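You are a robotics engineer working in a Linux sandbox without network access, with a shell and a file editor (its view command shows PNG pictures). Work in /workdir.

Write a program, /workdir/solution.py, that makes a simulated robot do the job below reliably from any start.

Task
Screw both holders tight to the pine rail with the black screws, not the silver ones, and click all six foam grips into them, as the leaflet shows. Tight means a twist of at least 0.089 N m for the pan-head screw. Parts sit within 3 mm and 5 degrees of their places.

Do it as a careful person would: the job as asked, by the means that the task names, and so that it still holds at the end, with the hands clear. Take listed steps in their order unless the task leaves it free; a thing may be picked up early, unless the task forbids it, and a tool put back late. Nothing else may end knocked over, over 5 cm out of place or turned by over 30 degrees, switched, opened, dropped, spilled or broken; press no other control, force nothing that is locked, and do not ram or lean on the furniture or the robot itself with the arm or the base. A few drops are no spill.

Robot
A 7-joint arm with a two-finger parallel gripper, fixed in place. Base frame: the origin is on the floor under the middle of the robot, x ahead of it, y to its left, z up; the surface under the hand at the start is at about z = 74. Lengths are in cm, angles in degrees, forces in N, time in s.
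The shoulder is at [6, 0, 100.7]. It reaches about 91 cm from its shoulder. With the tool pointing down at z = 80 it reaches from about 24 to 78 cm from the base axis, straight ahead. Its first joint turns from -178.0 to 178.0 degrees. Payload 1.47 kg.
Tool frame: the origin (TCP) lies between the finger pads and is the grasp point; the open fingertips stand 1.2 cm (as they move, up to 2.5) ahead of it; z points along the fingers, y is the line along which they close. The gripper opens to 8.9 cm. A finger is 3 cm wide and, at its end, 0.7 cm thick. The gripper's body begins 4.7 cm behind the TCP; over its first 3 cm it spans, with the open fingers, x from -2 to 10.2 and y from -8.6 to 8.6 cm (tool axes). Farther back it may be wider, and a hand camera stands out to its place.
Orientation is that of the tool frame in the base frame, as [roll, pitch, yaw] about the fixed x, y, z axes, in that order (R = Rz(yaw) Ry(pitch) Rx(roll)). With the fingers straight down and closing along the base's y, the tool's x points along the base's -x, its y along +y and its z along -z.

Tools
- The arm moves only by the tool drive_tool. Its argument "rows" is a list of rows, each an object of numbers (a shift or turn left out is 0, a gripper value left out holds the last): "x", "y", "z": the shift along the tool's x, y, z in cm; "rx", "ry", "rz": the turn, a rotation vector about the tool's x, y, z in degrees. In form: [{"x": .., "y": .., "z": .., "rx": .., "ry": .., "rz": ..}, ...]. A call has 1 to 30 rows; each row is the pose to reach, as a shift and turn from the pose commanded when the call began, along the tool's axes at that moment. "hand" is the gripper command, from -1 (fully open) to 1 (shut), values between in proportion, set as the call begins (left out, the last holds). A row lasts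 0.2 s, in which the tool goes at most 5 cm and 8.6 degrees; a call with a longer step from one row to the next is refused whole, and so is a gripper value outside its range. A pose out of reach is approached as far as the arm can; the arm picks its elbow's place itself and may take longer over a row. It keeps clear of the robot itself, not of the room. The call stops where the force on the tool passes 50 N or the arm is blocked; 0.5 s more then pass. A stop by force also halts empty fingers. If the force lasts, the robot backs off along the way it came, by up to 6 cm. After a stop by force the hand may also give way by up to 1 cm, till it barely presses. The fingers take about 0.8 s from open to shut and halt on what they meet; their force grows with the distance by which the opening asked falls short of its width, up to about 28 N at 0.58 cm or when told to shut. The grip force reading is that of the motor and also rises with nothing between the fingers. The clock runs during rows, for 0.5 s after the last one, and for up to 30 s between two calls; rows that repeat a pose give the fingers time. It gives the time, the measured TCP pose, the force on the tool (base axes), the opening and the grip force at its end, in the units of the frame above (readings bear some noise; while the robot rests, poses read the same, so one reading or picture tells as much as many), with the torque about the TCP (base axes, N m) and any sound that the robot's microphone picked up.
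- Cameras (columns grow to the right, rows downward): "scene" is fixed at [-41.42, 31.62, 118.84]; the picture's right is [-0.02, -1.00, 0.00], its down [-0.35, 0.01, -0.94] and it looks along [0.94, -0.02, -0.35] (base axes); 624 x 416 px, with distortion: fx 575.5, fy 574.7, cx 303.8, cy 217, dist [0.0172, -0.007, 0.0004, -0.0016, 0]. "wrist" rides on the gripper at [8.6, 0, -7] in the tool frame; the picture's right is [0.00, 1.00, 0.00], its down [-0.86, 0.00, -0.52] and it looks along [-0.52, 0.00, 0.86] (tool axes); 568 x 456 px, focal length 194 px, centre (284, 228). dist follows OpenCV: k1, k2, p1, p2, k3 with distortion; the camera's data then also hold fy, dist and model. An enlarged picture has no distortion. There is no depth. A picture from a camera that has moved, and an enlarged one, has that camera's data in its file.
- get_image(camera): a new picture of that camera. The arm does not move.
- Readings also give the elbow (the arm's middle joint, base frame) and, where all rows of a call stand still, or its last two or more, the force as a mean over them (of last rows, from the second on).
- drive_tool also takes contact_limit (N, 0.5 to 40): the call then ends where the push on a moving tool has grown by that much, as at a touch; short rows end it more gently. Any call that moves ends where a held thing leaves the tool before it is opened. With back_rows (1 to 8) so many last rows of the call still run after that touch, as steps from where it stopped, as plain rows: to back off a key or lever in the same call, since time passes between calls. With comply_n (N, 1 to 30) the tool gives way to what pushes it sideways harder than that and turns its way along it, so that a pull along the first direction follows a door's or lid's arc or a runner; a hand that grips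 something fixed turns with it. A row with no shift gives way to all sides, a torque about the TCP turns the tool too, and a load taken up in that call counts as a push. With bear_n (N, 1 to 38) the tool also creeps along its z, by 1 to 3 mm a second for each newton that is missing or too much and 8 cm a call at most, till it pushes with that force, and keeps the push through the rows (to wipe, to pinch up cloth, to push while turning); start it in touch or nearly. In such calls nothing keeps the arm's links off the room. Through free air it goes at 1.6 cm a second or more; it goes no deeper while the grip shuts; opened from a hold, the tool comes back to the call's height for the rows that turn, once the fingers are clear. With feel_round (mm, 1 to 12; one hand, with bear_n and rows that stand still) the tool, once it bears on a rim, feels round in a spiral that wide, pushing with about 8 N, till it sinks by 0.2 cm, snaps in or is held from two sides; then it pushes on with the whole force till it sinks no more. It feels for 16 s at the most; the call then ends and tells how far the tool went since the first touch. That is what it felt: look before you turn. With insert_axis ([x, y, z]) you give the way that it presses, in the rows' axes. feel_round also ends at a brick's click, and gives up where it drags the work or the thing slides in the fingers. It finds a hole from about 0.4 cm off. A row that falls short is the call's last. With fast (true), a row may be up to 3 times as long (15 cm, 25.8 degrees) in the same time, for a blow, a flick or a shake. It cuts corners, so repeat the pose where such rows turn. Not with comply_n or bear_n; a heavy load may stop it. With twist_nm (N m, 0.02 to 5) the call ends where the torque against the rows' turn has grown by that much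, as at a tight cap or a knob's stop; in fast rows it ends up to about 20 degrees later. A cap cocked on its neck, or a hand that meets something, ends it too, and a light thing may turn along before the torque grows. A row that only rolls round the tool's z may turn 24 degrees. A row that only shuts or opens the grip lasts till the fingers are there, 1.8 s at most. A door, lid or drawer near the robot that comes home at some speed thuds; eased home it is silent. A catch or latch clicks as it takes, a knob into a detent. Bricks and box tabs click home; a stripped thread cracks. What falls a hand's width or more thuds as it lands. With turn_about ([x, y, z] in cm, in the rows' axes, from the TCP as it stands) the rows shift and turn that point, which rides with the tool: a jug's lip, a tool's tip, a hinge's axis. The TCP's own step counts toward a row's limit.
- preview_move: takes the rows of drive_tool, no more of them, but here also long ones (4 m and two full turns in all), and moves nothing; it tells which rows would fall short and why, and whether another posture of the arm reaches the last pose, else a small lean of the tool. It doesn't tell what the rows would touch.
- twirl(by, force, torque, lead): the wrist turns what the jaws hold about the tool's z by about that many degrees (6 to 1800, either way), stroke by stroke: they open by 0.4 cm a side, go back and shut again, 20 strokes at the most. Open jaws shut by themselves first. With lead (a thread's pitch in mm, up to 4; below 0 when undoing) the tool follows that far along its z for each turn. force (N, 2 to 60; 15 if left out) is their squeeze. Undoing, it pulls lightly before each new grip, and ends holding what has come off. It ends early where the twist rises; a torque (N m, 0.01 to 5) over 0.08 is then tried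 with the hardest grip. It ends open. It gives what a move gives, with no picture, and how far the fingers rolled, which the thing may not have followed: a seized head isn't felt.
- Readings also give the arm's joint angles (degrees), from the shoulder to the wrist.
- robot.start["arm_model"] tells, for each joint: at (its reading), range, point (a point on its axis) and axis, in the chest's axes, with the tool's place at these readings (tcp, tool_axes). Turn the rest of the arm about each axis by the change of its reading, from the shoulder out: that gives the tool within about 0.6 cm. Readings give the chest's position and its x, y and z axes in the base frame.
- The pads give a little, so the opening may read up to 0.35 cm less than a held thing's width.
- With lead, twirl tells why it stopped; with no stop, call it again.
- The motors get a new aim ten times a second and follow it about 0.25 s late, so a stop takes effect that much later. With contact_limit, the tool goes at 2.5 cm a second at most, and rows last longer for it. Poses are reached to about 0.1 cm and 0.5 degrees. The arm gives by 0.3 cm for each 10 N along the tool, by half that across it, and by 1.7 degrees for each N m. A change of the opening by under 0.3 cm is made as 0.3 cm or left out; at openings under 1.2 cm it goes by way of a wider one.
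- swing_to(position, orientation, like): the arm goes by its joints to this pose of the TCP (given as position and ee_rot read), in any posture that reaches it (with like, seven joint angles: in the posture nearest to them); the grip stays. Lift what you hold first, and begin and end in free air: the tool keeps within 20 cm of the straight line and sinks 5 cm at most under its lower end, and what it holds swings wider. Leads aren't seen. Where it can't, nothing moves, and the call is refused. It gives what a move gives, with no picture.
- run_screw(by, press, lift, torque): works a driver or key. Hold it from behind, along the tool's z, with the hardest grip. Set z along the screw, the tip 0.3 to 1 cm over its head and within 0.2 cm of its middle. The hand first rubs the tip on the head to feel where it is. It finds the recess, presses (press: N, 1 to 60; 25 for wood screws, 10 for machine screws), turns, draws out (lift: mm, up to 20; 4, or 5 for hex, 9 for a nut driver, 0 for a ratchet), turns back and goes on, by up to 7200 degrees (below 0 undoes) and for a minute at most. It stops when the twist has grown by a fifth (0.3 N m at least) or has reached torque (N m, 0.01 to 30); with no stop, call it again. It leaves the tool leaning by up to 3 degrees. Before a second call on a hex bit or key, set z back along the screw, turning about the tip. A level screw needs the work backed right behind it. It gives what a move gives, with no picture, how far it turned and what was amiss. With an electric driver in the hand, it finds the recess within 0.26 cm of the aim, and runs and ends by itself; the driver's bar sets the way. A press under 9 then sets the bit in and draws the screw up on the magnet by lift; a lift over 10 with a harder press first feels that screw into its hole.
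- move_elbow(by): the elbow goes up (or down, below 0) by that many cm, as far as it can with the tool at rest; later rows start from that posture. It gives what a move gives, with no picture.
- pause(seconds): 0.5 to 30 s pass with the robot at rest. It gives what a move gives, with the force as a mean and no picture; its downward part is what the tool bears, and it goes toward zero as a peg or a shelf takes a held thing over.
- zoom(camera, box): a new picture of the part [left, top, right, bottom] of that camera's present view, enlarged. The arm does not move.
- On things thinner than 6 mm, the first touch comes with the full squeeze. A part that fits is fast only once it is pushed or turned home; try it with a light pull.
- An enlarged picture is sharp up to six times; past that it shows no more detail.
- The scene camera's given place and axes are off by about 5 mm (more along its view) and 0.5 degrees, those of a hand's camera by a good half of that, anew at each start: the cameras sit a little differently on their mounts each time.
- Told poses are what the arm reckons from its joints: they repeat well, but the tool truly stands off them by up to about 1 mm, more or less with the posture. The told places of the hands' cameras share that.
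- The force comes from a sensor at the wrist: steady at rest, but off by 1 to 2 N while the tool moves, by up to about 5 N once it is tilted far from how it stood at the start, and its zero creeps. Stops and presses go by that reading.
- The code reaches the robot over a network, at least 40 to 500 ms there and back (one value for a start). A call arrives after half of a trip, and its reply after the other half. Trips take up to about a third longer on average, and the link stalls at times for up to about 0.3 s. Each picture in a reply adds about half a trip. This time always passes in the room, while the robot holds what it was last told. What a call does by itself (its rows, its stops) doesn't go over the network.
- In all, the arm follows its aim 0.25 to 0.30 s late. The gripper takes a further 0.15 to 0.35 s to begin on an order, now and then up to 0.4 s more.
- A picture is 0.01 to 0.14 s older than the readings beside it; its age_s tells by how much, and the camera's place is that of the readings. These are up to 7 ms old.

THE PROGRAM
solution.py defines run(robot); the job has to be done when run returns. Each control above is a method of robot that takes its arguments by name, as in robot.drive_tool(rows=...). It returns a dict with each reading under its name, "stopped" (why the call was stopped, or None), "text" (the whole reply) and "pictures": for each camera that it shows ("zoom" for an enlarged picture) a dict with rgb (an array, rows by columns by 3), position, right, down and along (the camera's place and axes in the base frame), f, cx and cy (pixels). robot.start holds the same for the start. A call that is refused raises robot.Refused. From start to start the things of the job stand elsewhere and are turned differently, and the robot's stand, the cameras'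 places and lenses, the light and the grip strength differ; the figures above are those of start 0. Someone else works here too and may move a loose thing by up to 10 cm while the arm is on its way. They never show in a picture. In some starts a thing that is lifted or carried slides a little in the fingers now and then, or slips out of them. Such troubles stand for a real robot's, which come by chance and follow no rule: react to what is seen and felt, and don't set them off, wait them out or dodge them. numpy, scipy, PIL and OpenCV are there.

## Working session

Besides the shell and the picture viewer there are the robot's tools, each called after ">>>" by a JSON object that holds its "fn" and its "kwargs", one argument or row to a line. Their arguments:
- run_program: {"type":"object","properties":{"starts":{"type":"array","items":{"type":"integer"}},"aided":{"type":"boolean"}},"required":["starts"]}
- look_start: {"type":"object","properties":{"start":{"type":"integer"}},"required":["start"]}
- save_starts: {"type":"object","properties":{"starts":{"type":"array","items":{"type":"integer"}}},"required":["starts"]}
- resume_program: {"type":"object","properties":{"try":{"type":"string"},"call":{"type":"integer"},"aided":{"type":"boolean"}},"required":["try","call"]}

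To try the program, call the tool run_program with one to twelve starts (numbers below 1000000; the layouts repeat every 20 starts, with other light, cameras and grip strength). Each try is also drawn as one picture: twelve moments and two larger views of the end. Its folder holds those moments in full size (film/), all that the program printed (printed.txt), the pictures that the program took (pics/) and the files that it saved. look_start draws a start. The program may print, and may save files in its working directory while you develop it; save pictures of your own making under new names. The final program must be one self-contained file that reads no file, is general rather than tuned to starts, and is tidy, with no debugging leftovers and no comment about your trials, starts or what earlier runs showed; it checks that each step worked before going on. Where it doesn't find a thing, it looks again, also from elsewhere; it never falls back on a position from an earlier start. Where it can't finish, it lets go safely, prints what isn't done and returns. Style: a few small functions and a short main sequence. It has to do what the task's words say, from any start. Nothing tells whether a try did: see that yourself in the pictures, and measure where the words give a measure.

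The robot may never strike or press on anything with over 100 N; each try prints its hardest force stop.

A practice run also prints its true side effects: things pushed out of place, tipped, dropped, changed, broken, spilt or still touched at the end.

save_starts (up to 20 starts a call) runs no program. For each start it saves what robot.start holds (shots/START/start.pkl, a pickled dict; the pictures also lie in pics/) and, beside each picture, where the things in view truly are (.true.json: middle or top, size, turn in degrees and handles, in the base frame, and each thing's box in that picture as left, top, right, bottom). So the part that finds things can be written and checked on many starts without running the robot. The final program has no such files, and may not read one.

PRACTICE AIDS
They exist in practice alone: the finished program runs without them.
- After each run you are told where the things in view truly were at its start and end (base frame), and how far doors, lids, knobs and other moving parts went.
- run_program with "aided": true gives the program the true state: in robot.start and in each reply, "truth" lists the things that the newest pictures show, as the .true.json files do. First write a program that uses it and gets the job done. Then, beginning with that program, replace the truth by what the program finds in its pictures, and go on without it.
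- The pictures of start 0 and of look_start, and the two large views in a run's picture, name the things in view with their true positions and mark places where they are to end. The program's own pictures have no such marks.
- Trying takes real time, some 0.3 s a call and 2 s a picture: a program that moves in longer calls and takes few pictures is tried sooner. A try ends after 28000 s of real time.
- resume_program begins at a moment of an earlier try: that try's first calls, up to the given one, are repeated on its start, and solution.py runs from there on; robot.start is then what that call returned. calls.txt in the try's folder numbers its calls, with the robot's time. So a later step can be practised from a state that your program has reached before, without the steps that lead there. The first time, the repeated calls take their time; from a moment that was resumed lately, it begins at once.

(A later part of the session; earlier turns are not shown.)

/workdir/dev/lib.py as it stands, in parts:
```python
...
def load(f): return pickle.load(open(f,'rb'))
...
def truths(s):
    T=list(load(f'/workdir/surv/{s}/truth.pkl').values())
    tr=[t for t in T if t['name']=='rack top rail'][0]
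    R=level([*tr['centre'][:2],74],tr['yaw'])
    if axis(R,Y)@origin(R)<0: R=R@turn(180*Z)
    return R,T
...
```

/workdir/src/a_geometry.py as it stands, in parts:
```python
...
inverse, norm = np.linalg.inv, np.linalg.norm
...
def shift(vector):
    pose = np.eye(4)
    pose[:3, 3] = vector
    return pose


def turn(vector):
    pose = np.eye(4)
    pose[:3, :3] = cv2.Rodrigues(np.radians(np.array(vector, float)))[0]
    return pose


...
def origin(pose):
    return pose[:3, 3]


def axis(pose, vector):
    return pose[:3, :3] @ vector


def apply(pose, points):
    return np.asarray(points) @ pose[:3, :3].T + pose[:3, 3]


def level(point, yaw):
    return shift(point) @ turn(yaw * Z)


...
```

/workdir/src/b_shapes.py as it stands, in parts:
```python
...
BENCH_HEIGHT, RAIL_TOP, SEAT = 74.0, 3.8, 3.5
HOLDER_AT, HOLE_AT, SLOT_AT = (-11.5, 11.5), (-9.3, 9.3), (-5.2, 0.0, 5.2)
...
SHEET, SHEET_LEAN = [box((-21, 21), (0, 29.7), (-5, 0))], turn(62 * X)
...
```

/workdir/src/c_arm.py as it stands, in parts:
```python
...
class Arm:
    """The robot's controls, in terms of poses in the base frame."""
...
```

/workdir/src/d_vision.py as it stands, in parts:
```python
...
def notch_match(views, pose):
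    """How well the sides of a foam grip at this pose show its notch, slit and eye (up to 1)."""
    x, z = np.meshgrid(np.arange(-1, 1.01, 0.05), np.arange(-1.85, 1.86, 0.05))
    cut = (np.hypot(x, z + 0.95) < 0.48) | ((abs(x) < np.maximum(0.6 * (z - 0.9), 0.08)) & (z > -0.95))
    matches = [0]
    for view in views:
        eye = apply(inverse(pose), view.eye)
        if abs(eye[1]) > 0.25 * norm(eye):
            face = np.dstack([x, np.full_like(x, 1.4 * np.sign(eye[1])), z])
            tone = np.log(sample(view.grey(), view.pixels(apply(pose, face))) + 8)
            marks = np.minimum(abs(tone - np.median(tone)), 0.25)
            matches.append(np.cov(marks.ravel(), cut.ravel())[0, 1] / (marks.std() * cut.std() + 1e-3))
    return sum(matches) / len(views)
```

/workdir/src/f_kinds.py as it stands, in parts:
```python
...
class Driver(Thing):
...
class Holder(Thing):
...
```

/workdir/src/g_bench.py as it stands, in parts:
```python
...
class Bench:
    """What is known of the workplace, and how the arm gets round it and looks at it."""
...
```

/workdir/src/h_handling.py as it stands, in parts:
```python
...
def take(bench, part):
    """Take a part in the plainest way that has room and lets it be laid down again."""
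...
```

```bash
cd /workdir && cat src/h_handling.py dev/dbg.py dev/lib.py dev/show.py tmp/common.py; ls tmp dev; ls
```

```text
# ---------------------------------------------------------------- handling


def nearest(bench, kind, place):
    parts = [part for part in bench.loose if type(part) is kind]
    if not parts:
        raise Trouble(f'no loose {kind.name} is in sight')
    return min(parts, key=lambda part: gap(part.pose, place))


def lower(arm, goal, force=3.0, beyond=0.0):
    """Come straight down to a pose, gently. Returns how far above it the hand has stopped."""
    for height, step in ((0.5, 0.4), (-beyond, 0.08)):
        if arm.pose[2, 3] > goal[2, 3] + height + 0.1 and arm.move(raised(goal, height), step=step, contact_limit=force):
            break
    return arm.pose[2, 3] - goal[2, 3]


def pick(bench, part, grasp, width, opening):
    """Take a part, the tool at `grasp` in the part's frame, after a last look from just above."""
    arm, planned = bench.arm, part.pose
    arm.grip(opening)
    bench.travel(*(raised(planned @ grasp, part.hover + more) for more in (0, 2)))
    if not bench.fit(part, [arm.look(apply(planned, part.middle), part.radius)], [planned], part.lying, 0.5):
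        raise Trouble(f'a {part.name} has been moved')
    arm.move(raised(part.pose @ grasp, part.hover - 0.3))
    above = lower(arm, part.pose @ grasp, 2.5, 0.15 * isinstance(part, Screw))
    DEBUG('lowered', above)
    if above > 0.3:
        raise Trouble(f'the fingers met something beside a {part.name}')
    arm.grip(width - part.squash if part.squash else 0)
    bench.held, bench.grasp, bench.span = part, inverse(part.pose) @ arm.pose, width
    check_grip(bench)
    arm.move(raised(arm.pose, 8 if isinstance(part, Driver) else 2), step=0.7)
    check_grip(bench)


def take(bench, part):
    """Take a part in the plainest way that has room and lets it be laid down again."""
    shoulder, spaces = bench.arm.chain.points[0], {}
    bare = Space(bench.arm.chain, [([BENCH_TOP], np.eye(4))], 3)

    def cost(way):
        return way[0] + abs(wrap(yaw_of(np.cross(Z, axis(way[1], Y))) - yaw_of(origin(way[1]) - shoulder))) / 150

    for _, pose, width, opening in sorted(part.grasps(bench.rail[2, 3]), key=cost):
        grasp = inverse(part.pose) @ pose
        spaces[opening] = spaces.get(opening) or bench.space(opening, part)
        if any(bare.room(part.rest @ quarter @ grasp) > -0.3 for quarter in SQUARE) and spaces[opening].allows(pose, 0, 8):
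            DEBUG('take', part.name, _, width, opening, axis(inverse(bench.rail) @ pose, Z))
            return pick(bench, part, grasp, width, opening)
    raise Trouble(f'there is no room to take a {part.name}')


def holding(bench):
    return bench.held and bench.arm.width > bench.span - 0.5 - bench.held.squash and bench.arm.squeeze > 1.5


def check_grip(bench):
    if not holding(bench):
        raise Trouble(f'the {bench.held.name} is not in the fingers')


def look_in_hand(bench):
    """See how the held part sits in the fingers now."""
    arm, part = bench.arm, bench.held
    check_grip(bench)
    part.pose = arm.pose @ inverse(bench.grasp)
    if not bench.fit(part, [arm.look(apply(part.pose, part.middle), part.radius)], [part.pose], part.gripped, 0.5):
        raise Trouble(f'the {part.name} has shifted in the fingers')
    bench.grasp = inverse(part.pose) @ arm.pose


def carry(bench, places, offset):
    """Bring the held part to an offset (in the rail's axes) from the first of the places that has room; return that."""
    space = bench.space(bench.span + 0.6, load=False)
    places = [place for place in places if space.allows(place @ bench.grasp, -0.1, 3)]
    goals = [shift(axis(bench.rail, offset)) @ place @ bench.grasp for place in places]
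    goal = bench.travel(*goals)
    return next(place for place, other in zip(places, goals) if other is goal)


def handy(bench, places):
    """The places, sorted by how little the wrist has to turn to bring the held part there."""
    def spin(place):
        joints = bench.arm.chain.posture(place @ bench.grasp)
        return 999 if joints is None else abs(joints - bench.arm.joints).max()
    return sorted(places, key=spin)


def release(bench, play=1.0):
    arm, part = bench.arm, bench.held
    part.pose = arm.pose @ inverse(bench.grasp)
    arm.grip(bench.span + play)
    bench.held = None
    arm.move(raised(arm.pose, part.hover + 1), step=1)


def lay_out(bench, near):
    """Lay the held part on a free spot before the rail, if possible so that its fitting grasp has room."""
    part, space = bench.held, bench.space(bench.span + 1)
    points = sorted(itertools.product(range(-28, 25, 4), (-14, -18, -11, -22), (0,)),
                    key=lambda point: norm(apply(bench.rail, point) - origin(near)) + 3 * abs(point[1] + 14))
    spots = [bench.rail @ level(point, yaw) @ part.rest for point in points for yaw in (180, 0, 200, -20, 220, -40, 165, 15)]
    if hasattr(part, 'fitting'):
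        empty = bench.space(part.fitting[2], load=False)
        roomy = (spot for spot in spots if empty.allows(raised(spot @ part.fitting[0], 1.2), 1))
        spots = itertools.chain(roomy, spots, (spot @ turn(90 * X) for spot in spots))
    places = (spot @ quarter for spot in spots for quarter in SQUARE)
    place = next((place for place in places if space.allows(raised(place @ bench.grasp, 1.5), 1)), None)
    if place is None:
        raise Trouble(f'there is no room to lay a {part.name} down')
    bench.travel(raised(place @ bench.grasp, 1.5))
    check_grip(bench)
    lower(bench.arm, place @ bench.grasp, 2.0, 0.1)
    release(bench)


def take_for_fitting(bench, kind, place):
    """Take a screw or a foam grip from behind; lay it out anew till the hand has room for that."""
    part = nearest(bench, kind, place)
    grasp, width, opening = part.fitting
    for _ in range(5):
        bench.inspect(part)
        x, y, _ = apply(inverse(bench.rail), origin(part.pose))
        space = bench.space(opening, part)
        for quarter in SQUARE if abs(x) < 30 and y < -8 else ():
            if space.allows(raised(part.pose @ quarter @ grasp, 0.5), 0.3):
                return pick(bench, part, quarter @ grasp, width, opening)
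        take(bench, part)
        lay_out(bench, place)
    raise Trouble(f'a {part.name} does not stay as it is laid')



import pickle
np.set_printoptions(precision=2, suppress=True, linewidth=170)
_note = Arm.note
def _n(s, reply):
    s.rep = reply
    return _note(s, reply)
Arm.note = _n
def brief(s, tag=''):
    r = s.rep
    extra = [l for l in r['text'].split('\n') if not l.startswith(('time_s','position','ee_rot','force:','wrist_t','gripper_w','finger_f','joint','elbow','chest','mean f'))]
    print(tag, r['time_s'], origin(s.pose), 'F', s.force, 'T', r['wrist_torque'], 'w', r['gripper_width'], r['finger_force'], 'q', np.round(r['joint angles']).astype(int), [e[:300] if not e.startswith('stopped') else e[:70] for e in extra] or '')
Arm.brief = brief
def keep(name, view):
    pickle.dump(dict(picture=view.picture, tool=view.tool, width=view.width, eye=view.eye, axes=view.axes), open(name + '.pkl', 'wb'))
    return view
def truth(a, name=None):
    t = a.robot.get_image(camera='wrist').get('truth', [])
    return [x for x in t if name is None or name in x['name']]
def scene_zoom(a, point, k=6):
    v = View(a.robot.get_image(camera='scene')['pictures']['scene'], np.zeros(6), a.pose, a.width)
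    size = np.array([624, 416]); h = size / k / 2
    m = np.clip(v.pixels(np.array(point)), h, size - h)
    a.robot.zoom(camera='scene', box=np.r_[m - h, m + h].round().astype(int).tolist())
M1=np.array([-0.063,0.031,0.299,0.243,-0.091,0.329])
def DEBUG(tag, *a):
    if tag == 'travel':
        arm, goal, q = a
        if abs(arm.joints - q).max() > 30 or gap(arm.pose, goal) > .4: print('  travel off', round(gap(arm.pose, goal), 2), arm.joints.round(), q.round())
    elif tag not in QUIET: print(' ', tag, *[np.round(x, 2) if isinstance(x, (float, np.floating)) else x for x in a])
QUIET = ['hole']
SCORES=[]
import sys, glob, pickle, time
for f in sorted(glob.glob('/workdir/src/*.py')): exec(compile(open(f).read(), f, 'exec'))
np.set_printoptions(precision=2, suppress=True, linewidth=170)
def load(f): return pickle.load(open(f,'rb'))
def oldview(f, mount=np.zeros(6)):
    d=load(f); T=np.eye(4); T[:3,:3]=d['R']; T[:3,3]=d['p']
    return View(d['pic'],np.array(mount),T,d['rep']['gripper_width'])
def mont(ims, cols, out, scale=1):
    w=max(i.shape[1] for i in ims); h=max(i.shape[0] for i in ims)
    M=np.zeros((h*((len(ims)+cols-1)//cols),w*cols,3),np.uint8)
    for k,i in enumerate(ims):
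        if i.ndim==2: i=np.dstack([i]*3)
        M[k//cols*h:k//cols*h+i.shape[0],k%cols*w:k%cols*w+i.shape[1]]=np.clip(i,0,255)
    if scale!=1: M=cv2.resize(M,None,fx=scale,fy=scale,interpolation=cv2.INTER_AREA)
    cv2.imwrite(out,M[...,::-1])
def draw(view, *items, gamma=.6):
    im=np.ascontiguousarray((255*(view.rgb/255.)**gamma).astype(np.uint8))
    for k,(shape,pose) in enumerate(items):
        _,px,n=outline(view,shape,pose,np.ones(im.shape[:2],np.uint8))
        for p in np.round(px).astype(int):
            if 0<=p[0]<im.shape[1] and 0<=p[1]<im.shape[0]: im[p[1],p[0]]=[(255,0,0),(0,255,0),(0,128,255)][k%3]
    return im
M1=np.array([-0.098, 0.058, 0.422, 0.371, -0.016, 0.299])
def view(f):
    d=load(f); v=View(d['picture'],np.zeros(6),d['tool'],d['width']); v.eye=d['eye']; v.axes=d['axes']; return v
def truths(s):
    T=list(load(f'/workdir/surv/{s}/truth.pkl').values())
    tr=[t for t in T if t['name']=='rack top rail'][0]
    R=level([*tr['centre'][:2],74],tr['yaw'])
    if axis(R,Y)@origin(R)<0: R=R@turn(180*Z)
    return R,T
def rect(v,pose,hx,hy,s,g=1,gamma=.6):
    G=grid(pose,hx,hy,1/s); im=np.ascontiguousarray((255*(sample(v.rgb,v.pixels(G))/255.)**gamma).astype(np.uint8)[::-1]); o=im.copy(); h,w=im.shape[:2]
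    for x in np.arange(-(hx//g)*g,hx,g): c=int(round(w//2+x*s)); o[:,c]=(0,255,255) if x else (255,0,0); cv2.putText(o,'%g'%x,(c+2,10),0,.35,(255,255,0))
    for y in np.arange(-(hy//g)*g,hy,g): c=min(h-1,int(round(h//2-y*s))); o[c]=(0,255,255) if y else (255,0,0); cv2.putText(o,'%g'%y,(2,c-2),0,.35,(255,255,0))
    return cv2.addWeighted(im,.6,o,.4,0)
SCORES=[]
import sys,glob,cv2,numpy as np
d,cols,scale=sys.argv[1],int(sys.argv[2]),float(sys.argv[3])
fs=sorted(glob.glob('/workdir/runs/'+d+'*/pics/*'+(sys.argv[5] if len(sys.argv)>5 else '')+'.png'))
if len(sys.argv)>4 and sys.argv[4]!='all': fs=eval('np.array(fs)[np.r_['+sys.argv[4]+']]')
ims=[]
for f in fs:
    i=cv2.imread(f); i=(255*(i/255.)**.6).astype(np.uint8); cv2.putText(i,f.split('/')[-1][:-4],(3,18),0,.6,(255,255,0),2); ims.append(i)
w=max(i.shape[1] for i in ims); h=max(i.shape[0] for i in ims)
M=np.zeros((h*((len(ims)+cols-1)//cols),w*cols,3),np.uint8)
for k,i in enumerate(ims): M[k//cols*h:k//cols*h+i.shape[0],k%cols*w:k%cols*w+i.shape[1]]=i
cv2.imwrite('/workdir/tmp/a.png',cv2.resize(M,None,fx=scale,fy=scale,interpolation=cv2.INTER_AREA)); print(len(fs))
RAIL = level([52.521, 35.121, 74.03], -45.03)
ST = dict(arm_model={'at': [79.52, -24.31, -0.07, 132.26, 0.0, 72.07, -100.48], 'range': [[-175.0, 175.0], [-116.0, 118.0], [-175.0, 175.0], [-3.0, 181.0], [-175.0, 175.0], [-95.0, 178.0], [-175.0, 175.0]], 'point': [[6.0, 0.0, 0.0], [6.0, 0.0, 0.0], [3.81, -11.86, 26.7], [4.68, -7.16, 28.86], [11.08, 27.22, 25.68], [11.08, 27.22, 25.68], [12.46, 34.69, 15.98]], 'axis': [[0.0, 0.0, 1.0], [-0.9833, 0.1819, 0.0], [-0.0749, -0.4048, 0.9113], [-0.9831, 0.1829, 0.0005], [0.1739, 0.9353, -0.3082], [-0.9831, 0.1829, 0.0004], [-0.0005, -0.0003, -1.0]], 'tcp': [12.46, 34.69, 1.0], 'tool_axes': [[-1.0, 0.001, 0.0005], [0.001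, 1.0, -0.0003], [-0.0005, -0.0003, -1.0]]}, **{'chest position': [-0.01, 0, 100.7]})
def resume(robot):
    st = dict(robot.drive_tool(rows=[{}])); st.update(ST); st['pictures'] = robot.get_image(camera='wrist')['pictures']
    robot.start = st
    a = Arm(robot); a.mount = M1
    return a
def up(pose, dz): return shift(dz * Z) @ pose
def hop(a, goal, z=95):
    a.move(up(a.pose, max(0, z - a.pose[2, 3])))
    top = up(goal, max(0, z - goal[2, 3]))
    a.swing(top, a.chain.posture(top)); a.move(up(goal, 1)); a.move(goal)
def see_screw(a, head, yaw, name):
    """yaw: tip -> head"""
    S = level([head[0], head[1], 74.47], yaw) @ turn(81 * Y)
    v = keep(name, a.look(origin(S), 2.5))
    S, q = fit_outline([v], SCREW, S, np.array([.03, .5, .5, 20, .5, 0]), .4)
    print('screw', origin(S), yaw_of(axis(S, Z)), q, [t for t in truth(a, 'pan-head') if norm(t['centre'] - origin(S)) < 3])
    return S
def stage_screw(a, c, yaw):
    y = 45 + wrap(yaw - 45, 180)
    a.grip(2.4)
    hop(a, hand_at([*c, 78], y, 0, (0, 0, 2.5)))
    S = see_screw(a, [*c, 0] - .75 * heading(yaw), yaw + 180, 's0')
    p = apply(S, -.3 * Z); p[2] = 74.13
    a.move(hand_at(p, y + wrap(yaw_of(axis(S, Z)) - y, 180), 0, (0, 0, 2.5)), 1); a.grip(0); a.brief('top grip')
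    G = inverse(S) @ a.pose
    S = RAIL @ level([2, -15, .46], 180) @ turn(81 * Y)
    hop(a, S @ G, 84); a.brief('laid'); a.grip(2.4); a.move(up(a.pose, 4))
    return see_screw(a, origin(S), yaw_of(axis(S, Z)), 's1')
def lean_pick(a, S):
    P = hand_at(origin(S), yaw_of(-axis(S, Z)), 62, (-1.13, 0, 2.15))
    hop(a, up(P, 1), 84); a.brief('pre'); keep('pre', a.look(origin(S), 2.5))
    a.move(P, .2, contact_limit=3); a.brief('at'); print(origin(P)); a.grip(0); a.brief('lean grip')
    G = inverse(S) @ a.pose
    a.move(up(a.pose, 4), 1)
    v = keep('held', a.look(origin(a.pose @ inverse(G)), 2.5))
    T, q = fit_outline([v], SCREW, a.pose @ inverse(G), np.array([.05, .1, .2, 5, 5, 0]), .3)
    d = G @ inverse(a.pose) @ T; print('in hand', origin(d), turn_of(d), q, [t for t in truth(a, 'pan-head') if t['centre'][2] > 75])
    return inverse(T) @ a.pose
def see_foam(a, c, yaw, name):
    F = level([c[0], c[1], 75.3], yaw) @ turn(90 * Y)
    v = keep(name, a.look(origin(F), 4))
    F, q = fit_outline([v], FOAM, F, np.array([.03, .5, .5, 10, .3, .3]), .5)
    print('foam', origin(F), yaw_of(axis(F, Z)), q, [t for t in truth(a, 'foam') if norm(t['centre'] - origin(F)) < 3])
    return F
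def heard(a): return [l for l in a.told.split('\n') if 'heard' in l]
def foam_in(a, F, u, side):
    yaw = yaw_of(-axis(F, Z))
    P = hand_at(origin(F) - .9 * heading(yaw) - 1.2 * Z, yaw, 62, (-1.5, 0, 2.5))
    a.grip(4.2)
    hop(a, up(P, 3), 90); a.move(P, .5, contact_limit=3); a.grip(2.1); a.brief('lean grip')
    G = inverse(F) @ a.pose
    a.move(up(a.pose, 4), 1)
    v = keep('held', a.look(origin(a.pose @ inverse(G)), 3.5))
    T, q = fit_outline([v], FOAM, a.pose @ inverse(G), np.array([.1, .1, .3, 1, 3, 1]), .3)
    d = G @ inverse(a.pose) @ T; print('in hand', origin(d), turn_of(d), q)
    F = RAIL @ level([u, 0, SEAT + 6 + 2.1], side)
    P = F @ G
    hop(a, up(P, .5), 92); a.brief('over'); keep('over', a.look(origin(F), 3.5)); f0 = a.force
    for k in range(7):
        a.move(up(P, -.2 * k), .1, rest=2); print(k, apply(inverse(F), origin(a.pose @ inverse(G))), a.force - f0, heard(a))
    keep('in', a.look(origin(F), 3.5))
    a.grip(4.2); a.move(up(a.pose, 4.5)); keep('left', a.look(origin(F), 3.5))
    print([t for t in truth(a, 'foam') if t['centre'][2] > 77])
dev:
base.py
dbg.py
lib.py
mont.py
show.py
vis.py
vision.py

tmp:
a.png
b.png
cal.py
cal2.py
cal3.py
common.py
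e1.py
e2.py
e3.py
e4.py
e5.py
g.py
lay.py
m_scene_0.png
m_scene_10.png
m_wrist_0.png
m_wrist_10.png
t.py
ts.py
dev
pics
runs
s2
shots
solution.py
src
start0
surv
tmp
```

```bash
cd /workdir && cat tmp/e1.py; echo ------; cat tmp/e2.py; echo ------; cat tmp/e3.py; echo -----; cat tmp/e4.py; echo -----; cat tmp/e5.py; ls runs
```

```text
RAIL = level([52.521, 35.121, 74.03], -45.03)
def up(pose, dz): return shift(dz * Z) @ pose
def hop(a, goal, z=100):
    a.move(up(a.pose, max(0, z - a.pose[2, 3])))
    top = up(goal, max(0, z - goal[2, 3]))
    a.swing(top, a.chain.posture(top)); a.move(up(goal, 1)); a.move(goal)
def run(robot):
    a = Arm(robot); a.mount = M1
    for (x, y, yaw), u in [((39.4, 31.9, 129 - 180), 11.5), ((26.26, 31.79, -52.5 + 180), -11.5)]:
        H = level([x, y, 74], yaw)
        G = hand_at([2.6, 0, 3.6], 0, 0, (0, 0, 2.5))
        a.grip(5.5)
        hop(a, up(H @ G, 5)); a.move(H @ G, 1); a.grip(0); a.brief('grip')
        G = inverse(H) @ a.pose
        a.move(up(a.pose, 12), 2); a.brief('up')
        v = keep(f'held{u}', a.look(apply(a.pose, [3, 0, 1]), 7))
        T, q = fit_outline([v], HOLDER, a.pose @ inverse(G), np.array([.5, .1, .3, .5, 3, 1]), .4)
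        print('in hand', origin(inverse(a.pose @ inverse(G)) @ T), turn_of(inverse(a.pose @ inverse(G)) @ T), q)

        G = inverse(T) @ a.pose
        P = RAIL @ level([u, 0, SEAT], 0 if u > 0 else 180) @ G
        hop(a, up(P, 1)); a.brief('over'); print(origin(P))
        keep(f'over{u}', a.look(apply(a.pose, [3, 0, 1]), 7))
        a.move(up(P, -.2), .08, contact_limit=3); a.brief('down')
        a.grip(5); a.move(up(a.pose, 8))
    for u in (-20.8, -2.2, 2.2, 20.8):
        p = apply(RAIL, [u, 0, 3.8])
        hop(a, hand_at(p + 19 * Z, 45, 25, (8.6, 0, -7)), 90)
        keep(f'hole{u}', a.look(p, 1))
------
def run(robot):
    a = resume(robot)
    S = stage_screw(a, (54.4, 7.6), -102)
    G = lean_pick(a, S)
    u = 20.8
    S = RAIL @ shift([u, 0, 3.8 + SCREW_TIP])
    for yaw in (0, 180):
        P = S @ turn(yaw * Z) @ G
        if axis(P, Z) @ axis(RAIL, X) < 0: break
    hop(a, up(P, .5), 90); a.brief('over'); print(origin(P), axis(P, Z)); keep('over', a.look(apply(RAIL, [u, 0, 4.5]), 2.5))
    a.move(up(P, -.7), .06, contact_limit=2); a.brief('in'); keep('in', a.look(apply(RAIL, [u, 0, 4.5]), 2.5))
    print([t for t in truth(a, 'pan-head') if t['centre'][2] > 75])
    a.grip(2); keep('free', a.look(apply(RAIL, [u, 0, 4.5]), 2.5))
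    a.move(up(a.pose, 4)); robot.pause(seconds=3); keep('left', a.look(apply(RAIL, [u, 0, 4.5]), 2.5))
    print([t for t in truth(a, 'pan-head') if t['centre'][2] > 75])
------
def run(robot):
    a = resume(robot)
    D = level([82.7, 22.55, 74.6], -12)
    G = hand_at([0, 0, 17.9], 180, -50, (0, 0, .7))
    a.move(up(a.pose, 12)); a.grip(7.5)
    P = D @ G @ shift(-7 * Z)
    a.swing(up(P, 8), a.chain.posture(up(P, 8))); a.move(P); a.brief('pre')
    keep('dpre', a.look())
    a.move(D @ G, 1); a.grip(0); G = inverse(D) @ a.pose; a.brief('grip')
    a.move(up(a.pose, 12), 1); a.brief('up')
    keep('dheld', a.look()); 
    S = RAIL @ shift([20.8, 0, 5.5])
    P = S @ turn(30 * Z) @ G
    a.move(up(P, 7)); keep('dtip', a.look(origin(a.pose @ inverse(G)), 2.5))
    a.move(up(P, .6)); a.brief('over'); keep('dover', a.look(origin(S), 2.5))
    print(origin(S), origin(a.pose @ inverse(G)), [t for t in truth(a) if 'shaft' in t['name'] or 'pan-h' in t['name'] and t['centre'][2] > 75])
    f0 = a.force
    a.move(up(P, -.6), .06, contact_limit=2); a.brief('touch'); print(origin(a.pose @ inverse(G))); keep('dtouch', a.look(origin(S), 2.5))
    P = a.pose
    for k in range(30):
        a.move(up(P, -.3), .1, rest=8); P = a.pose
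        print(k, origin(a.pose @ inverse(G)), a.force - f0, a.torque, [l for l in a.told.split('\n') if 'sound' in l or 'hear' in l], [(t['centre'], t['yaw'], t['tilt']) for t in truth(a, 'pan-h') if t['centre'][2] > 75] if k % 3 == 0 else '')
        if (a.force - f0)[2] > 22: break
    keep('dend', a.look(origin(S), 2.5))
    for k in range(3): a.note(robot.pause(seconds=1)); a.brief()
    a.move(up(a.pose, 3), .5); keep('dout', a.look(origin(S), 2.5))
-----
def run(robot):
    a = resume(robot)
    a.move(up(a.pose, 12)); a.grip(5)
    hop(a, hand_at([11, 62.4, 79], 130, 0, (0, 0, 2.5)))
    F = see_foam(a, [11, 62.4], -50, 'f0')
    a.move(hand_at(origin(F) - .9 * Z, yaw_of(-axis(F, Z)), 0, (0, 0, 2.5)), 1); a.grip(2.1); a.brief('top grip')
    G = inverse(F) @ a.pose
    F = RAIL @ level([-12, -15, 1.3], 0) @ turn(90 * Y)
    hop(a, F @ G, 86); a.brief('laid'); a.grip(5); a.move(up(a.pose, 4))
    F = see_foam(a, origin(F), yaw_of(axis(F, Z)), 'f1')
    foam_in(a, F, -11.5, 180)
    a.grip(0)
    P = hand_at(apply(RAIL, [-11.5, 0, 9.5]), 135, 0, (0, 0, 2.5))
    a.move(up(P, 3.5)); f0 = a.force
    for k in range(22):
        a.move(up(P, 3 - .2 * k), .1, rest=2); print(k, apply(inverse(P), origin(a.pose)), a.force - f0, heard(a))
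        if (a.force - f0)[2] > 30: break
    a.move(up(P, 5)); keep('done', a.look(origin(P), 5))
    print([t for t in truth(a) if t['centre'][2] > 77 and t['name'][:4] in 'foam thre'])
-----
def run(robot):
    a = Arm(robot); b = Bench(a)
    b.find_rail()
    for k, v in enumerate(b.overview()): keep(f'over{k}', v)
    pickle.dump(b.rail, open('rail.pkl', 'wb'))
    keep('wide', a.look())
    b.travel(b.rail @ hand_at((0, -8, 35), 90, 15))
    b.stand = b.rail @ shift([40, 0, 0]); b.leaflet = b.rail @ shift([0, 10, 0]) @ SHEET_LEAN
    n = 0
    for x, y, z, yaw, lean, holes in [(0, -8, 24, 90, 15, (0, 1, 2, 3)), (-14.1, 0, 13, 180, 0, (0,)), (4.5, 0, 13, 180, 0, (1, 2)), (8, 0, 12, 180, 40, (1, 2)), (-4.5, 0, 13, 0, 0, (1, 2)), (-8, 0, 12, 0, 40, (1, 2)), (14.1, 0, 13, 0, 0, (3,))]:
        b.travel(b.rail @ hand_at((x, y, z), yaw, lean))
        for k, v, px in b.sight_holes(holes, 1.6): keep(f'cal{n:02d}_{k}', v); n += 1
002_start16
003_start16
004_start0
004_start1
005_start1
006_start1
007_start1
008_start1
009_start1
010_start0
010_start1
010_start2
010_start3
010_start4
010_start5
010_start6
010_start7
010_start8
010_start9
011_start10
011_start11
011_start12
011_start13
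011_start14
011_start15
011_start16
011_start17
011_start18
011_start19
012_start1
013_start1
014_start1
015_start1
016_start1
017_start1
018_start16
019_start0
019_start11
019_start13
019_start17
019_start19
019_start6
019_start8
019_start9
```

View /workdir/start0/pics/000_scene.png

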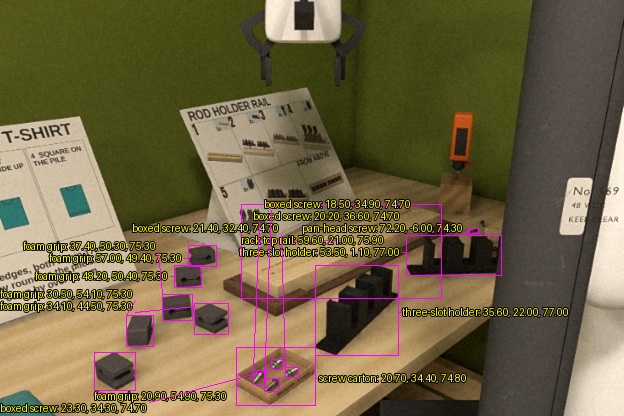

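```bash
cd /workdir && sed -i 's/np.hypot(x, z + 0.95) < 0.48) | ((abs(x) < np.maximum(0.6 \* (z - 0.9), 0.08)) & (z > -0.95))/np.hypot(x, z + 0.73) < 0.53) | ((abs(x) < np.maximum(0.6 * (z - 0.85), 0.1)) \& (z > -0.73))/' src/d_vision.py && grep -n "cut = " src/d_vision.py
cat > tmp/t.py <<'E'
exec(open('/workdir/dev/lib.py').read())
R,T=truths(1)
for t in T: print({k:(v if not isinstance(v,list) else np.round(v,1).tolist()) for k,v in t.items() if k not in('box',)})
for s in range(20):
    R,T=truths(s)
    out=[]
    for t in T:
        p=apply(inverse(R),t['centre'])
        if t['name'][:4] in ('foam','pan-','thre') and abs(p[0])<30 and p[1]>-8: out.append((t['name'][:4],*p[:2].round(0).astype(int).tolist()))
    print(s,out)
E
python tmp/t.py | cut -c1-220
```

```text
175:    cut = (np.hypot(x, z + 0.73) < 0.53) | ((abs(x) < np.maximum(0.6 * (z - 0.85), 0.1)) & (z > -0.73))
{'name': 'three-slot holder', 'centre': [26.2, 31.8, 77.0], 'size': [20.8, 3.4, 6.0], 'yaw': -53.0, 'tilt': 0, 'foot_top_z': [74.0, 80.0]}
{'name': 'three-slot holder', 'centre': [39.4, 31.9, 77.0], 'size': [20.8, 3.4, 6.0], 'yaw': 129.0, 'tilt': 0, 'foot_top_z': [74.0, 80.0]}
{'name': 'foam grip', 'centre': [11.0, 62.4, 75.3], 'size': [2.6, 2.8, 4.2], 'yaw': 130.0, 'tilt': 90, 'foot_top_z': [74.0, 76.6]}
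{'name': 'foam grip', 'centre': [31.0, 66.1, 75.3], 'size': [2.6, 2.8, 4.2], 'yaw': 146.0, 'tilt': 90, 'foot_top_z': [74.0, 76.6]}
{'name': 'foam grip', 'centre': [51.7, 49.0, 75.3], 'size': [2.6, 2.8, 4.2], 'yaw': 110.0, 'tilt': 90, 'foot_top_z': [74.0, 76.6]}
{'name': 'foam grip', 'centre': [37.4, 60.7, 75.3], 'size': [2.6, 2.8, 4.2], 'yaw': -138.0, 'tilt': 90, 'foot_top_z': [74.0, 76.6]}
{'name': 'foam grip', 'centre': [25.5, 71.4, 75.3], 'size': [2.6, 2.8, 4.2], 'yaw': -171.0, 'tilt': 90, 'foot_top_z': [74.0, 76.6]}
{'name': 'foam grip', 'centre': [23.8, 61.9, 75.3], 'size': [2.6, 2.8, 4.2], 'yaw': 165.0, 'tilt': 90, 'foot_top_z': [74.0, 76.6]}
{'name': 'pan-head screw', 'centre': [54.4, 7.6, 74.4], 'size': [0.9, 0.9, 2.0], 'yaw': -102.0, 'tilt': 81, 'foot_top_z': [73.7, 75.0]}
{'name': 'boxed screw', 'centre': [14.3, 46.5, 74.7], 'size': [0.9, 0.9, 2.0], 'yaw': 85.0, 'tilt': 81, 'foot_top_z': [74.0, 75.4]}
{'name': 'boxed screw', 'centre': [16.2, 48.4, 74.7], 'size': [0.9, 0.9, 2.0], 'yaw': -147.0, 'tilt': 81, 'foot_top_z': [74.0, 75.4]}
{'name': 'boxed screw', 'centre': [11.4, 49.1, 74.7], 'size': [0.9, 0.9, 2.0], 'yaw': -102.0, 'tilt': 81, 'foot_top_z': [74.0, 75.4]}
{'name': 'boxed screw', 'centre': [13.1, 50.8, 74.7], 'size': [0.9, 0.9, 2.0], 'yaw': -88.0, 'tilt': 81, 'foot_top_z': [74.0, 75.4]}
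{'name': 'screw carton', 'centre': [13.6, 48.6, 74.8], 'size': [8.5, 6.0, 1.6], 'yaw': -41.0, 'tilt': 0, 'foot_top_z': [74.0, 75.6]}
{'name': 'rack top rail', 'centre': [52.5, 35.1, 75.9], 'size': [48.0, 8.9, 3.8], 'yaw': -45.0, 'tilt': 0, 'foot_top_z': [74.0, 77.8]}
{'name': 'pan-head screw', 'centre': [53.5, 17.7, 74.3], 'size': [0.9, 0.9, 2.0], 'yaw': -113.0, 'tilt': 81, 'foot_top_z': [73.6, 75.0]}
{'name': 'pan-head screw', 'centre': [58.7, 15.5, 74.3], 'size': [0.9, 0.9, 2.0], 'yaw': -96.0, 'tilt': 81, 'foot_top_z': [73.6, 75.0]}
{'name': 'pan-head screw', 'centre': [56.3, 1.8, 74.3], 'size': [0.9, 0.9, 2.0], 'yaw': -150.0, 'tilt': 81, 'foot_top_z': [73.6, 75.0]}
{'name': 'electric cross screwdriver', 'centre': [82.7, 22.5, 89.9], 'size': [4.2, 4.2, 13.4], 'yaw': -12.0, 'tilt': 0, 'foot_top_z': [83.2, 96.6]}
{'name': 'way bar (green end pushed in: it drives in; red: o', 'centre': [82.6, 22.1, 84.8], 'moves': 'slides', 'axis': [-0.2, -1.0, -0.0], 'now': 0.5, 'shut_open': [-0.5, 0.5]}
{'name': 'leaflet', 'centre': [68.9, 52.8, 87.3], 'size': [42.0, 19.3, 26.5], 'yaw': -44.0, 'tilt': 0, 'foot_top_z': [74.0, 100.5]}
{'name': 'electric cross screwdriver shaft', 'centre': [82.7, 22.6, 79.5], 'moves': 'turns', 'axis': [0.0, -0.0, 1.0], 'pivot': [82.7, 22.6, 74.6], 'now': 0.0, 'shut_open': [0.0, 360.0]}
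{'name': 'screw block', 'centre': [65.6, 0.8, 75.1], 'size': [13.2, 3.6, 2.2], 'yaw': -45.0, 'tilt': 0, 'foot_top_z': [74.0, 76.2]}
{'name': 'tool block', 'centre': [82.7, 22.6, 77.5], 'size': [10.5, 7.0, 7.0], 'yaw': -12.0, 'tilt': 0, 'foot_top_z': [74.0, 81.0]}
0 [('foam', -22, 18), ('foam', -29, 13), ('pan-', 26, -7)]
1 [('foam', -10, 9), ('foam', -29, 7)]
2 [('foam', -27, 9)]
3 [('foam', -14, 15), ('foam', -21, 19)]
4 [('thre', -11, 11), ('foam', -30, 16)]
5 [('foam', -8, 11)]
6 [('foam', -21, 29)]
7 [('foam', -29, 10), ('foam', -11, 8)]
8 [('foam', -1, 10), ('pan-', 13, -8), ('pan-', 27, -2)]
9 [('pan-', 14, 6)]
10 [('foam', -14, 11)]
11 [('foam', -3, 10), ('pan-', 11, -7)]
12 [('foam', -16, 10)]
13 [('foam', -29, 2), ('foam', -6, 10)]
14 [('foam', -19, 19), ('pan-', 12, -7)]
15 [('foam', -28, 17), ('foam', -14, 12)]
16 [('foam', -21, 15)]
17 [('foam', -28, 10)]
18 [('foam', -21, 21)]
19 [('foam', -22, 12), ('foam', -9, 12)]
```

```bash
cd /workdir && cat > tmp/t.py <<'E'
exec(open('/workdir/dev/lib.py').read())
def DEBUG(*a): pass
import types
def mk(s):
    R,T=truths(s)
    st=load(f'/workdir/shots/{s}/start.pkl')
    arm=Arm(types.SimpleNamespace(start=st)); b=Bench(arm); b.rail=R
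    for t in T:
        c=np.array(t['centre']); f=level([c[0],c[1],74],t.get('yaw',0)); n=t['name']
        if n=='leaflet':
            f=f if axis(f,Y)@axis(R,Y)>0 else f@turn(180*Z)
            b.leaflet=f@shift((0,-7,0))@SHEET_LEAN
        if n=='tool block': b.stand=f@Driver.rest; b.loose.append(Driver(b.stand))
        for k,K in (('thre',Holder),('foam',Foam),('pan-',Screw)):
            if n[:4]==k: b.loose.append(K(f@K.rest))
    return b,T
if __name__=='__main__':
  for s in range(20):
    b,T=mk(s); out=[]
    for p in b.loose:
        q=apply(inverse(b.rail),origin(p.pose))
        res=[]
        for mounted in (0,1):
            b.fitted=[Holder(b.rail@shift((u,0,SEAT))) for u in HOLDER_AT]*mounted
            if mounted and (type(p) in (Holder,Driver) or abs(q[0])>30 or q[1]<-9): continue
            got=[]
            DEBUG=lambda tag,n,c,*a: got.append(round(c,1))
            pick=lambda *a: None
            t0=time.time()
            try: take(b,p)
            except Trouble: got.append('NONE')
            res.append(got[0]); 
            if time.time()-t0>3: res.append('%.0fs'%(time.time()-t0))
        if any(r=='NONE' or (not isinstance(r,str) and r>-.5) for r in res) and type(p) is not Driver or 'NONE' in res: out.append((p.name[:4],*q[:2].round().astype(int).tolist(),*map(str,res)))
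    print(s,[t['now'] for t in T if 'way bar' in t['name']],out)
E
python tmp/t.py | cut -c1-260; cp tmp/t.py tmp/mk.py
```

```text
0 [0.5] [('hold', -18, -16, 'NONE'), ('hold', 10, -18, 'NONE'), ('foam', -35, -1, 'NONE'), ('foam', -44, 3, 'NONE'), ('foam', -51, -3, 'NONE'), ('foam', -22, 18, 'NONE', 'NONE'), ('foam', -29, 13, 'NONE', 'NONE'), ('foam', -36, 5, 'NONE'), ('scre', 33, -10, 'N
1 [0.5] [('foam', -10, 9, '-0.1', '-0.1')]
2 [0.5] [('hold', -25, -17, 'NONE'), ('hold', 30, -23, 'NONE'), ('foam', -27, 9, 'NONE', 'NONE'), ('foam', -54, 5, 'NONE'), ('foam', -36, -3, 'NONE'), ('foam', -33, 5, 'NONE'), ('foam', -46, -16, 'NONE'), ('foam', -47, -5, 'NONE'), ('scre', 46, -6, 'NONE'), ('
3 [0.5] [('hold', -17, -11, 'NONE'), ('hold', 9, -16, 'NONE'), ('foam', -32, -2, 'NONE'), ('foam', -41, -3, 'NONE'), ('foam', -14, 15, 'NONE', 'NONE'), ('foam', -21, 19, 'NONE', 'NONE'), ('foam', -19, -19, 'NONE'), ('foam', -10, -19, 'NONE'), ('scre', 44, -22,
4 [0.5] [('foam', -44, 10, '0.7'), ('foam', -30, 16, '0.7', '0.7')]
5 [0.5] [('hold', -1, -14, 'NONE'), ('hold', 25, -24, 'NONE'), ('foam', -26, -17, 'NONE'), ('foam', -8, 11, 'NONE', 'NONE'), ('foam', -17, -17, 'NONE'), ('foam', -37, 3, 'NONE'), ('foam', -8, -23, 'NONE'), ('foam', -49, 14, 'NONE'), ('scre', 22, -14, 'NONE'), 
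6 [0.5] [('foam', -50, 11, '0.7'), ('foam', -21, 29, '5.6', '5.6')]
7 [0.5] [('hold', -11, -19, 'NONE'), ('hold', 10, -18, 'NONE'), ('foam', -39, 4, 'NONE'), ('foam', -37, -5, 'NONE'), ('foam', -45, -4, 'NONE'), ('foam', -29, 10, 'NONE', 'NONE'), ('foam', -43, 12, 'NONE'), ('foam', -11, 8, 'NONE', 'NONE'), ('scre', 8, -9, 'NONTraceback (most recent call last):
  File "/workdir/tmp/t.py", line 30, in <module>
    try: take(b,p)
         ~~~~^^^^^
  File "/workdir/src/h_handling.py", line 48, in take
    spaces[opening] = spaces.get(opening) or bench.space(opening, part)
                                             ~~~~~~~~~~~^^^^^^^^^^^^^^^
  File "/workdir/src/g_bench.py", line 21, in space
    return Space(self.arm.chain, things, width or self.arm.width, points)
  File "/workdir/src/e_space.py", line 9, in __init__
    self.frames = np.array([inverse(pose @ shift((piece.min(0) + piece.max(0)) / 2)) for piece, pose in pieces])
                                    ~~~~~^~~~~~~~~~~~~~~~~~~~~~~~~~~~~~~~~~~~~~~~~~
ValueError: matmul: Input operand 0 does not have enough dimensions (has 0, gufunc core with signature (n?,k),(k,m?)->(n?,m?) requires 1)
```

```bash
cd /workdir && cat > tmp/t.py <<'E'
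exec(open('/workdir/dev/lib.py').read())
import collections
for s in range(20):
    R,T=truths(s)
    print(s, {k:v for k,v in collections.Counter(t['name'][:12] for t in T).items() if k[:4] not in ('foam','thre','pan-','boxe','rack','way ')})
E
python tmp/t.py
```

```text
0 {'screw carton': 1, 'folded teal ': 1, 'electric cro': 2, 'leaflet': 1, 'screw block': 1}
1 {'screw carton': 1, 'electric cro': 2, 'leaflet': 1, 'screw block': 1, 'tool block': 1}
2 {'screw carton': 1, 'folded teal ': 2, 'electric cro': 2, 'screw block': 1}
3 {'screw carton': 1, 'folded teal ': 1, 'electric cro': 2, 'leaflet': 1, 'screw block': 1}
4 {'electric cro': 2, 'screw carton': 1, 'folded teal ': 1, 'screw block': 1, 'leaflet': 1, 'tool block': 1}
5 {'screw carton': 1, 'electric cro': 2, 'screw block': 1}
6 {'screw carton': 1, 'electric cro': 2, 'leaflet': 1, 'tool block': 1}
7 {'screw carton': 1, 'electric cro': 2, 'leaflet': 1, 'screw block': 1}
8 {'screw carton': 1, 'folded teal ': 2, 'electric cro': 2, 'screw block': 1, 'tool block': 1}
9 {'screw carton': 1, 'folded teal ': 1, 'electric cro': 2, 'leaflet': 1, 'screw block': 1, 'tool block': 1}
10 {'electric cro': 2, 'screw carton': 1, 'leaflet': 1, 'screw block': 1}
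11 {'screw carton': 1, 'electric cro': 2, 'leaflet': 1, 'screw block': 1}
12 {'electric cro': 2, 'screw carton': 1, 'folded teal ': 2, 'screw block': 1, 'leaflet': 1, 'tool block': 1}
13 {'screw carton': 1, 'folded teal ': 2, 'electric cro': 2, 'leaflet': 1, 'screw block': 1, 'tool block': 1}
14 {'screw carton': 1, 'electric cro': 2, 'screw block': 1, 'leaflet': 1}
15 {'screw carton': 1, 'electric cro': 2, 'tool block': 1, 'leaflet': 1, 'screw block': 1}
16 {'screw carton': 1, 'leaflet': 1, 'electric cro': 2, 'screw block': 1, 'tool block': 1}
17 {'electric cro': 2, 'screw block': 1, 'screw carton': 1, 'leaflet': 1}
18 {'screw carton': 1, 'folded teal ': 2, 'leaflet': 1, 'electric cro': 2, 'screw block': 1, 'tool block': 1}
19 {'screw carton': 1, 'folded teal ': 2, 'electric cro': 2, 'leaflet': 1, 'screw block': 1}
```

```bash
cd /workdir && sed -i "s/if n=='tool block': b.stand/if n=='electric cross screwdriver': b.stand/; s/b=Bench(arm); b.rail=R$/b=Bench(arm); b.rail=R; b.leaflet=R@shift((0,16,0))@SHEET_LEAN/" tmp/mk.py && python tmp/mk.py | cut -c1-230
```

```text
0 [0.5] [('scre', 26, -8, '0.3', '0.3')]
1 [0.5] [('foam', -10, 9, '-0.1', '-0.1')]
2 [0.5] [('scre', 46, -6, '-0.3'), ('scre', 30, -1, '0.5', '0.5')]
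3 [0.5] [('foam', -21, 19, '0.9', '0.9'), ('foam', -19, -19, '-0.1')]
4 [0.5] [('foam', -44, 10, '0.7'), ('foam', -30, 16, '0.7', '0.7')]
5 [0.5] [('foam', -49, 14, '0.1')]
6 [0.5] [('foam', -50, 11, '0.7'), ('foam', -21, 29, '5.6', '5.6')]
7 [0.5] [('foam', -11, 8, '-0.1', '-0.1'), ('scre', 40, -8, '2.4')]
8 [0.5] [('scre', 13, -8, '0.6', '1.2'), ('scre', 28, -2, 'NONE', 'NONE')]
9 [0.5] [('foam', -41, 15, '0.9'), ('foam', -34, 14, '1.7'), ('scre', 15, 7, 'NONE', 'NONE'), ('scre', 48, -11, '-0.3')]
10 [0.5] [('foam', -3, -12, '-0.1'), ('scre', 45, -3, '-0.3')]
11 [0.5] [('scre', 11, -7, '3.5', 'NONE')]
12 [0.5] [('foam', -49, 8, '0.2'), ('scre', 49, -16, '1.1')]
13 [0.5] [('foam', -29, 2, '-0.1', '-0.1')]
14 [0.5] [('scre', 41, -10, '-0.3')]
15 [0.5] [('foam', -28, 17, '0.7', '0.7')]
16 [0.5] [('scre', 41, -2, 'NONE')]
17 [0.5] [('foam', -34, 15, '-0.3'), ('scre', 49, -19, '1.1')]
18 [0.5] [('foam', -37, 15, '0.9'), ('foam', -21, 21, '1.7', '1.7'), ('scre', 48, -13, 'NONE')]
19 [0.5] [('scre', 33, -7, '-0.3'), ('scre', 31, -7, '1.6')]
```

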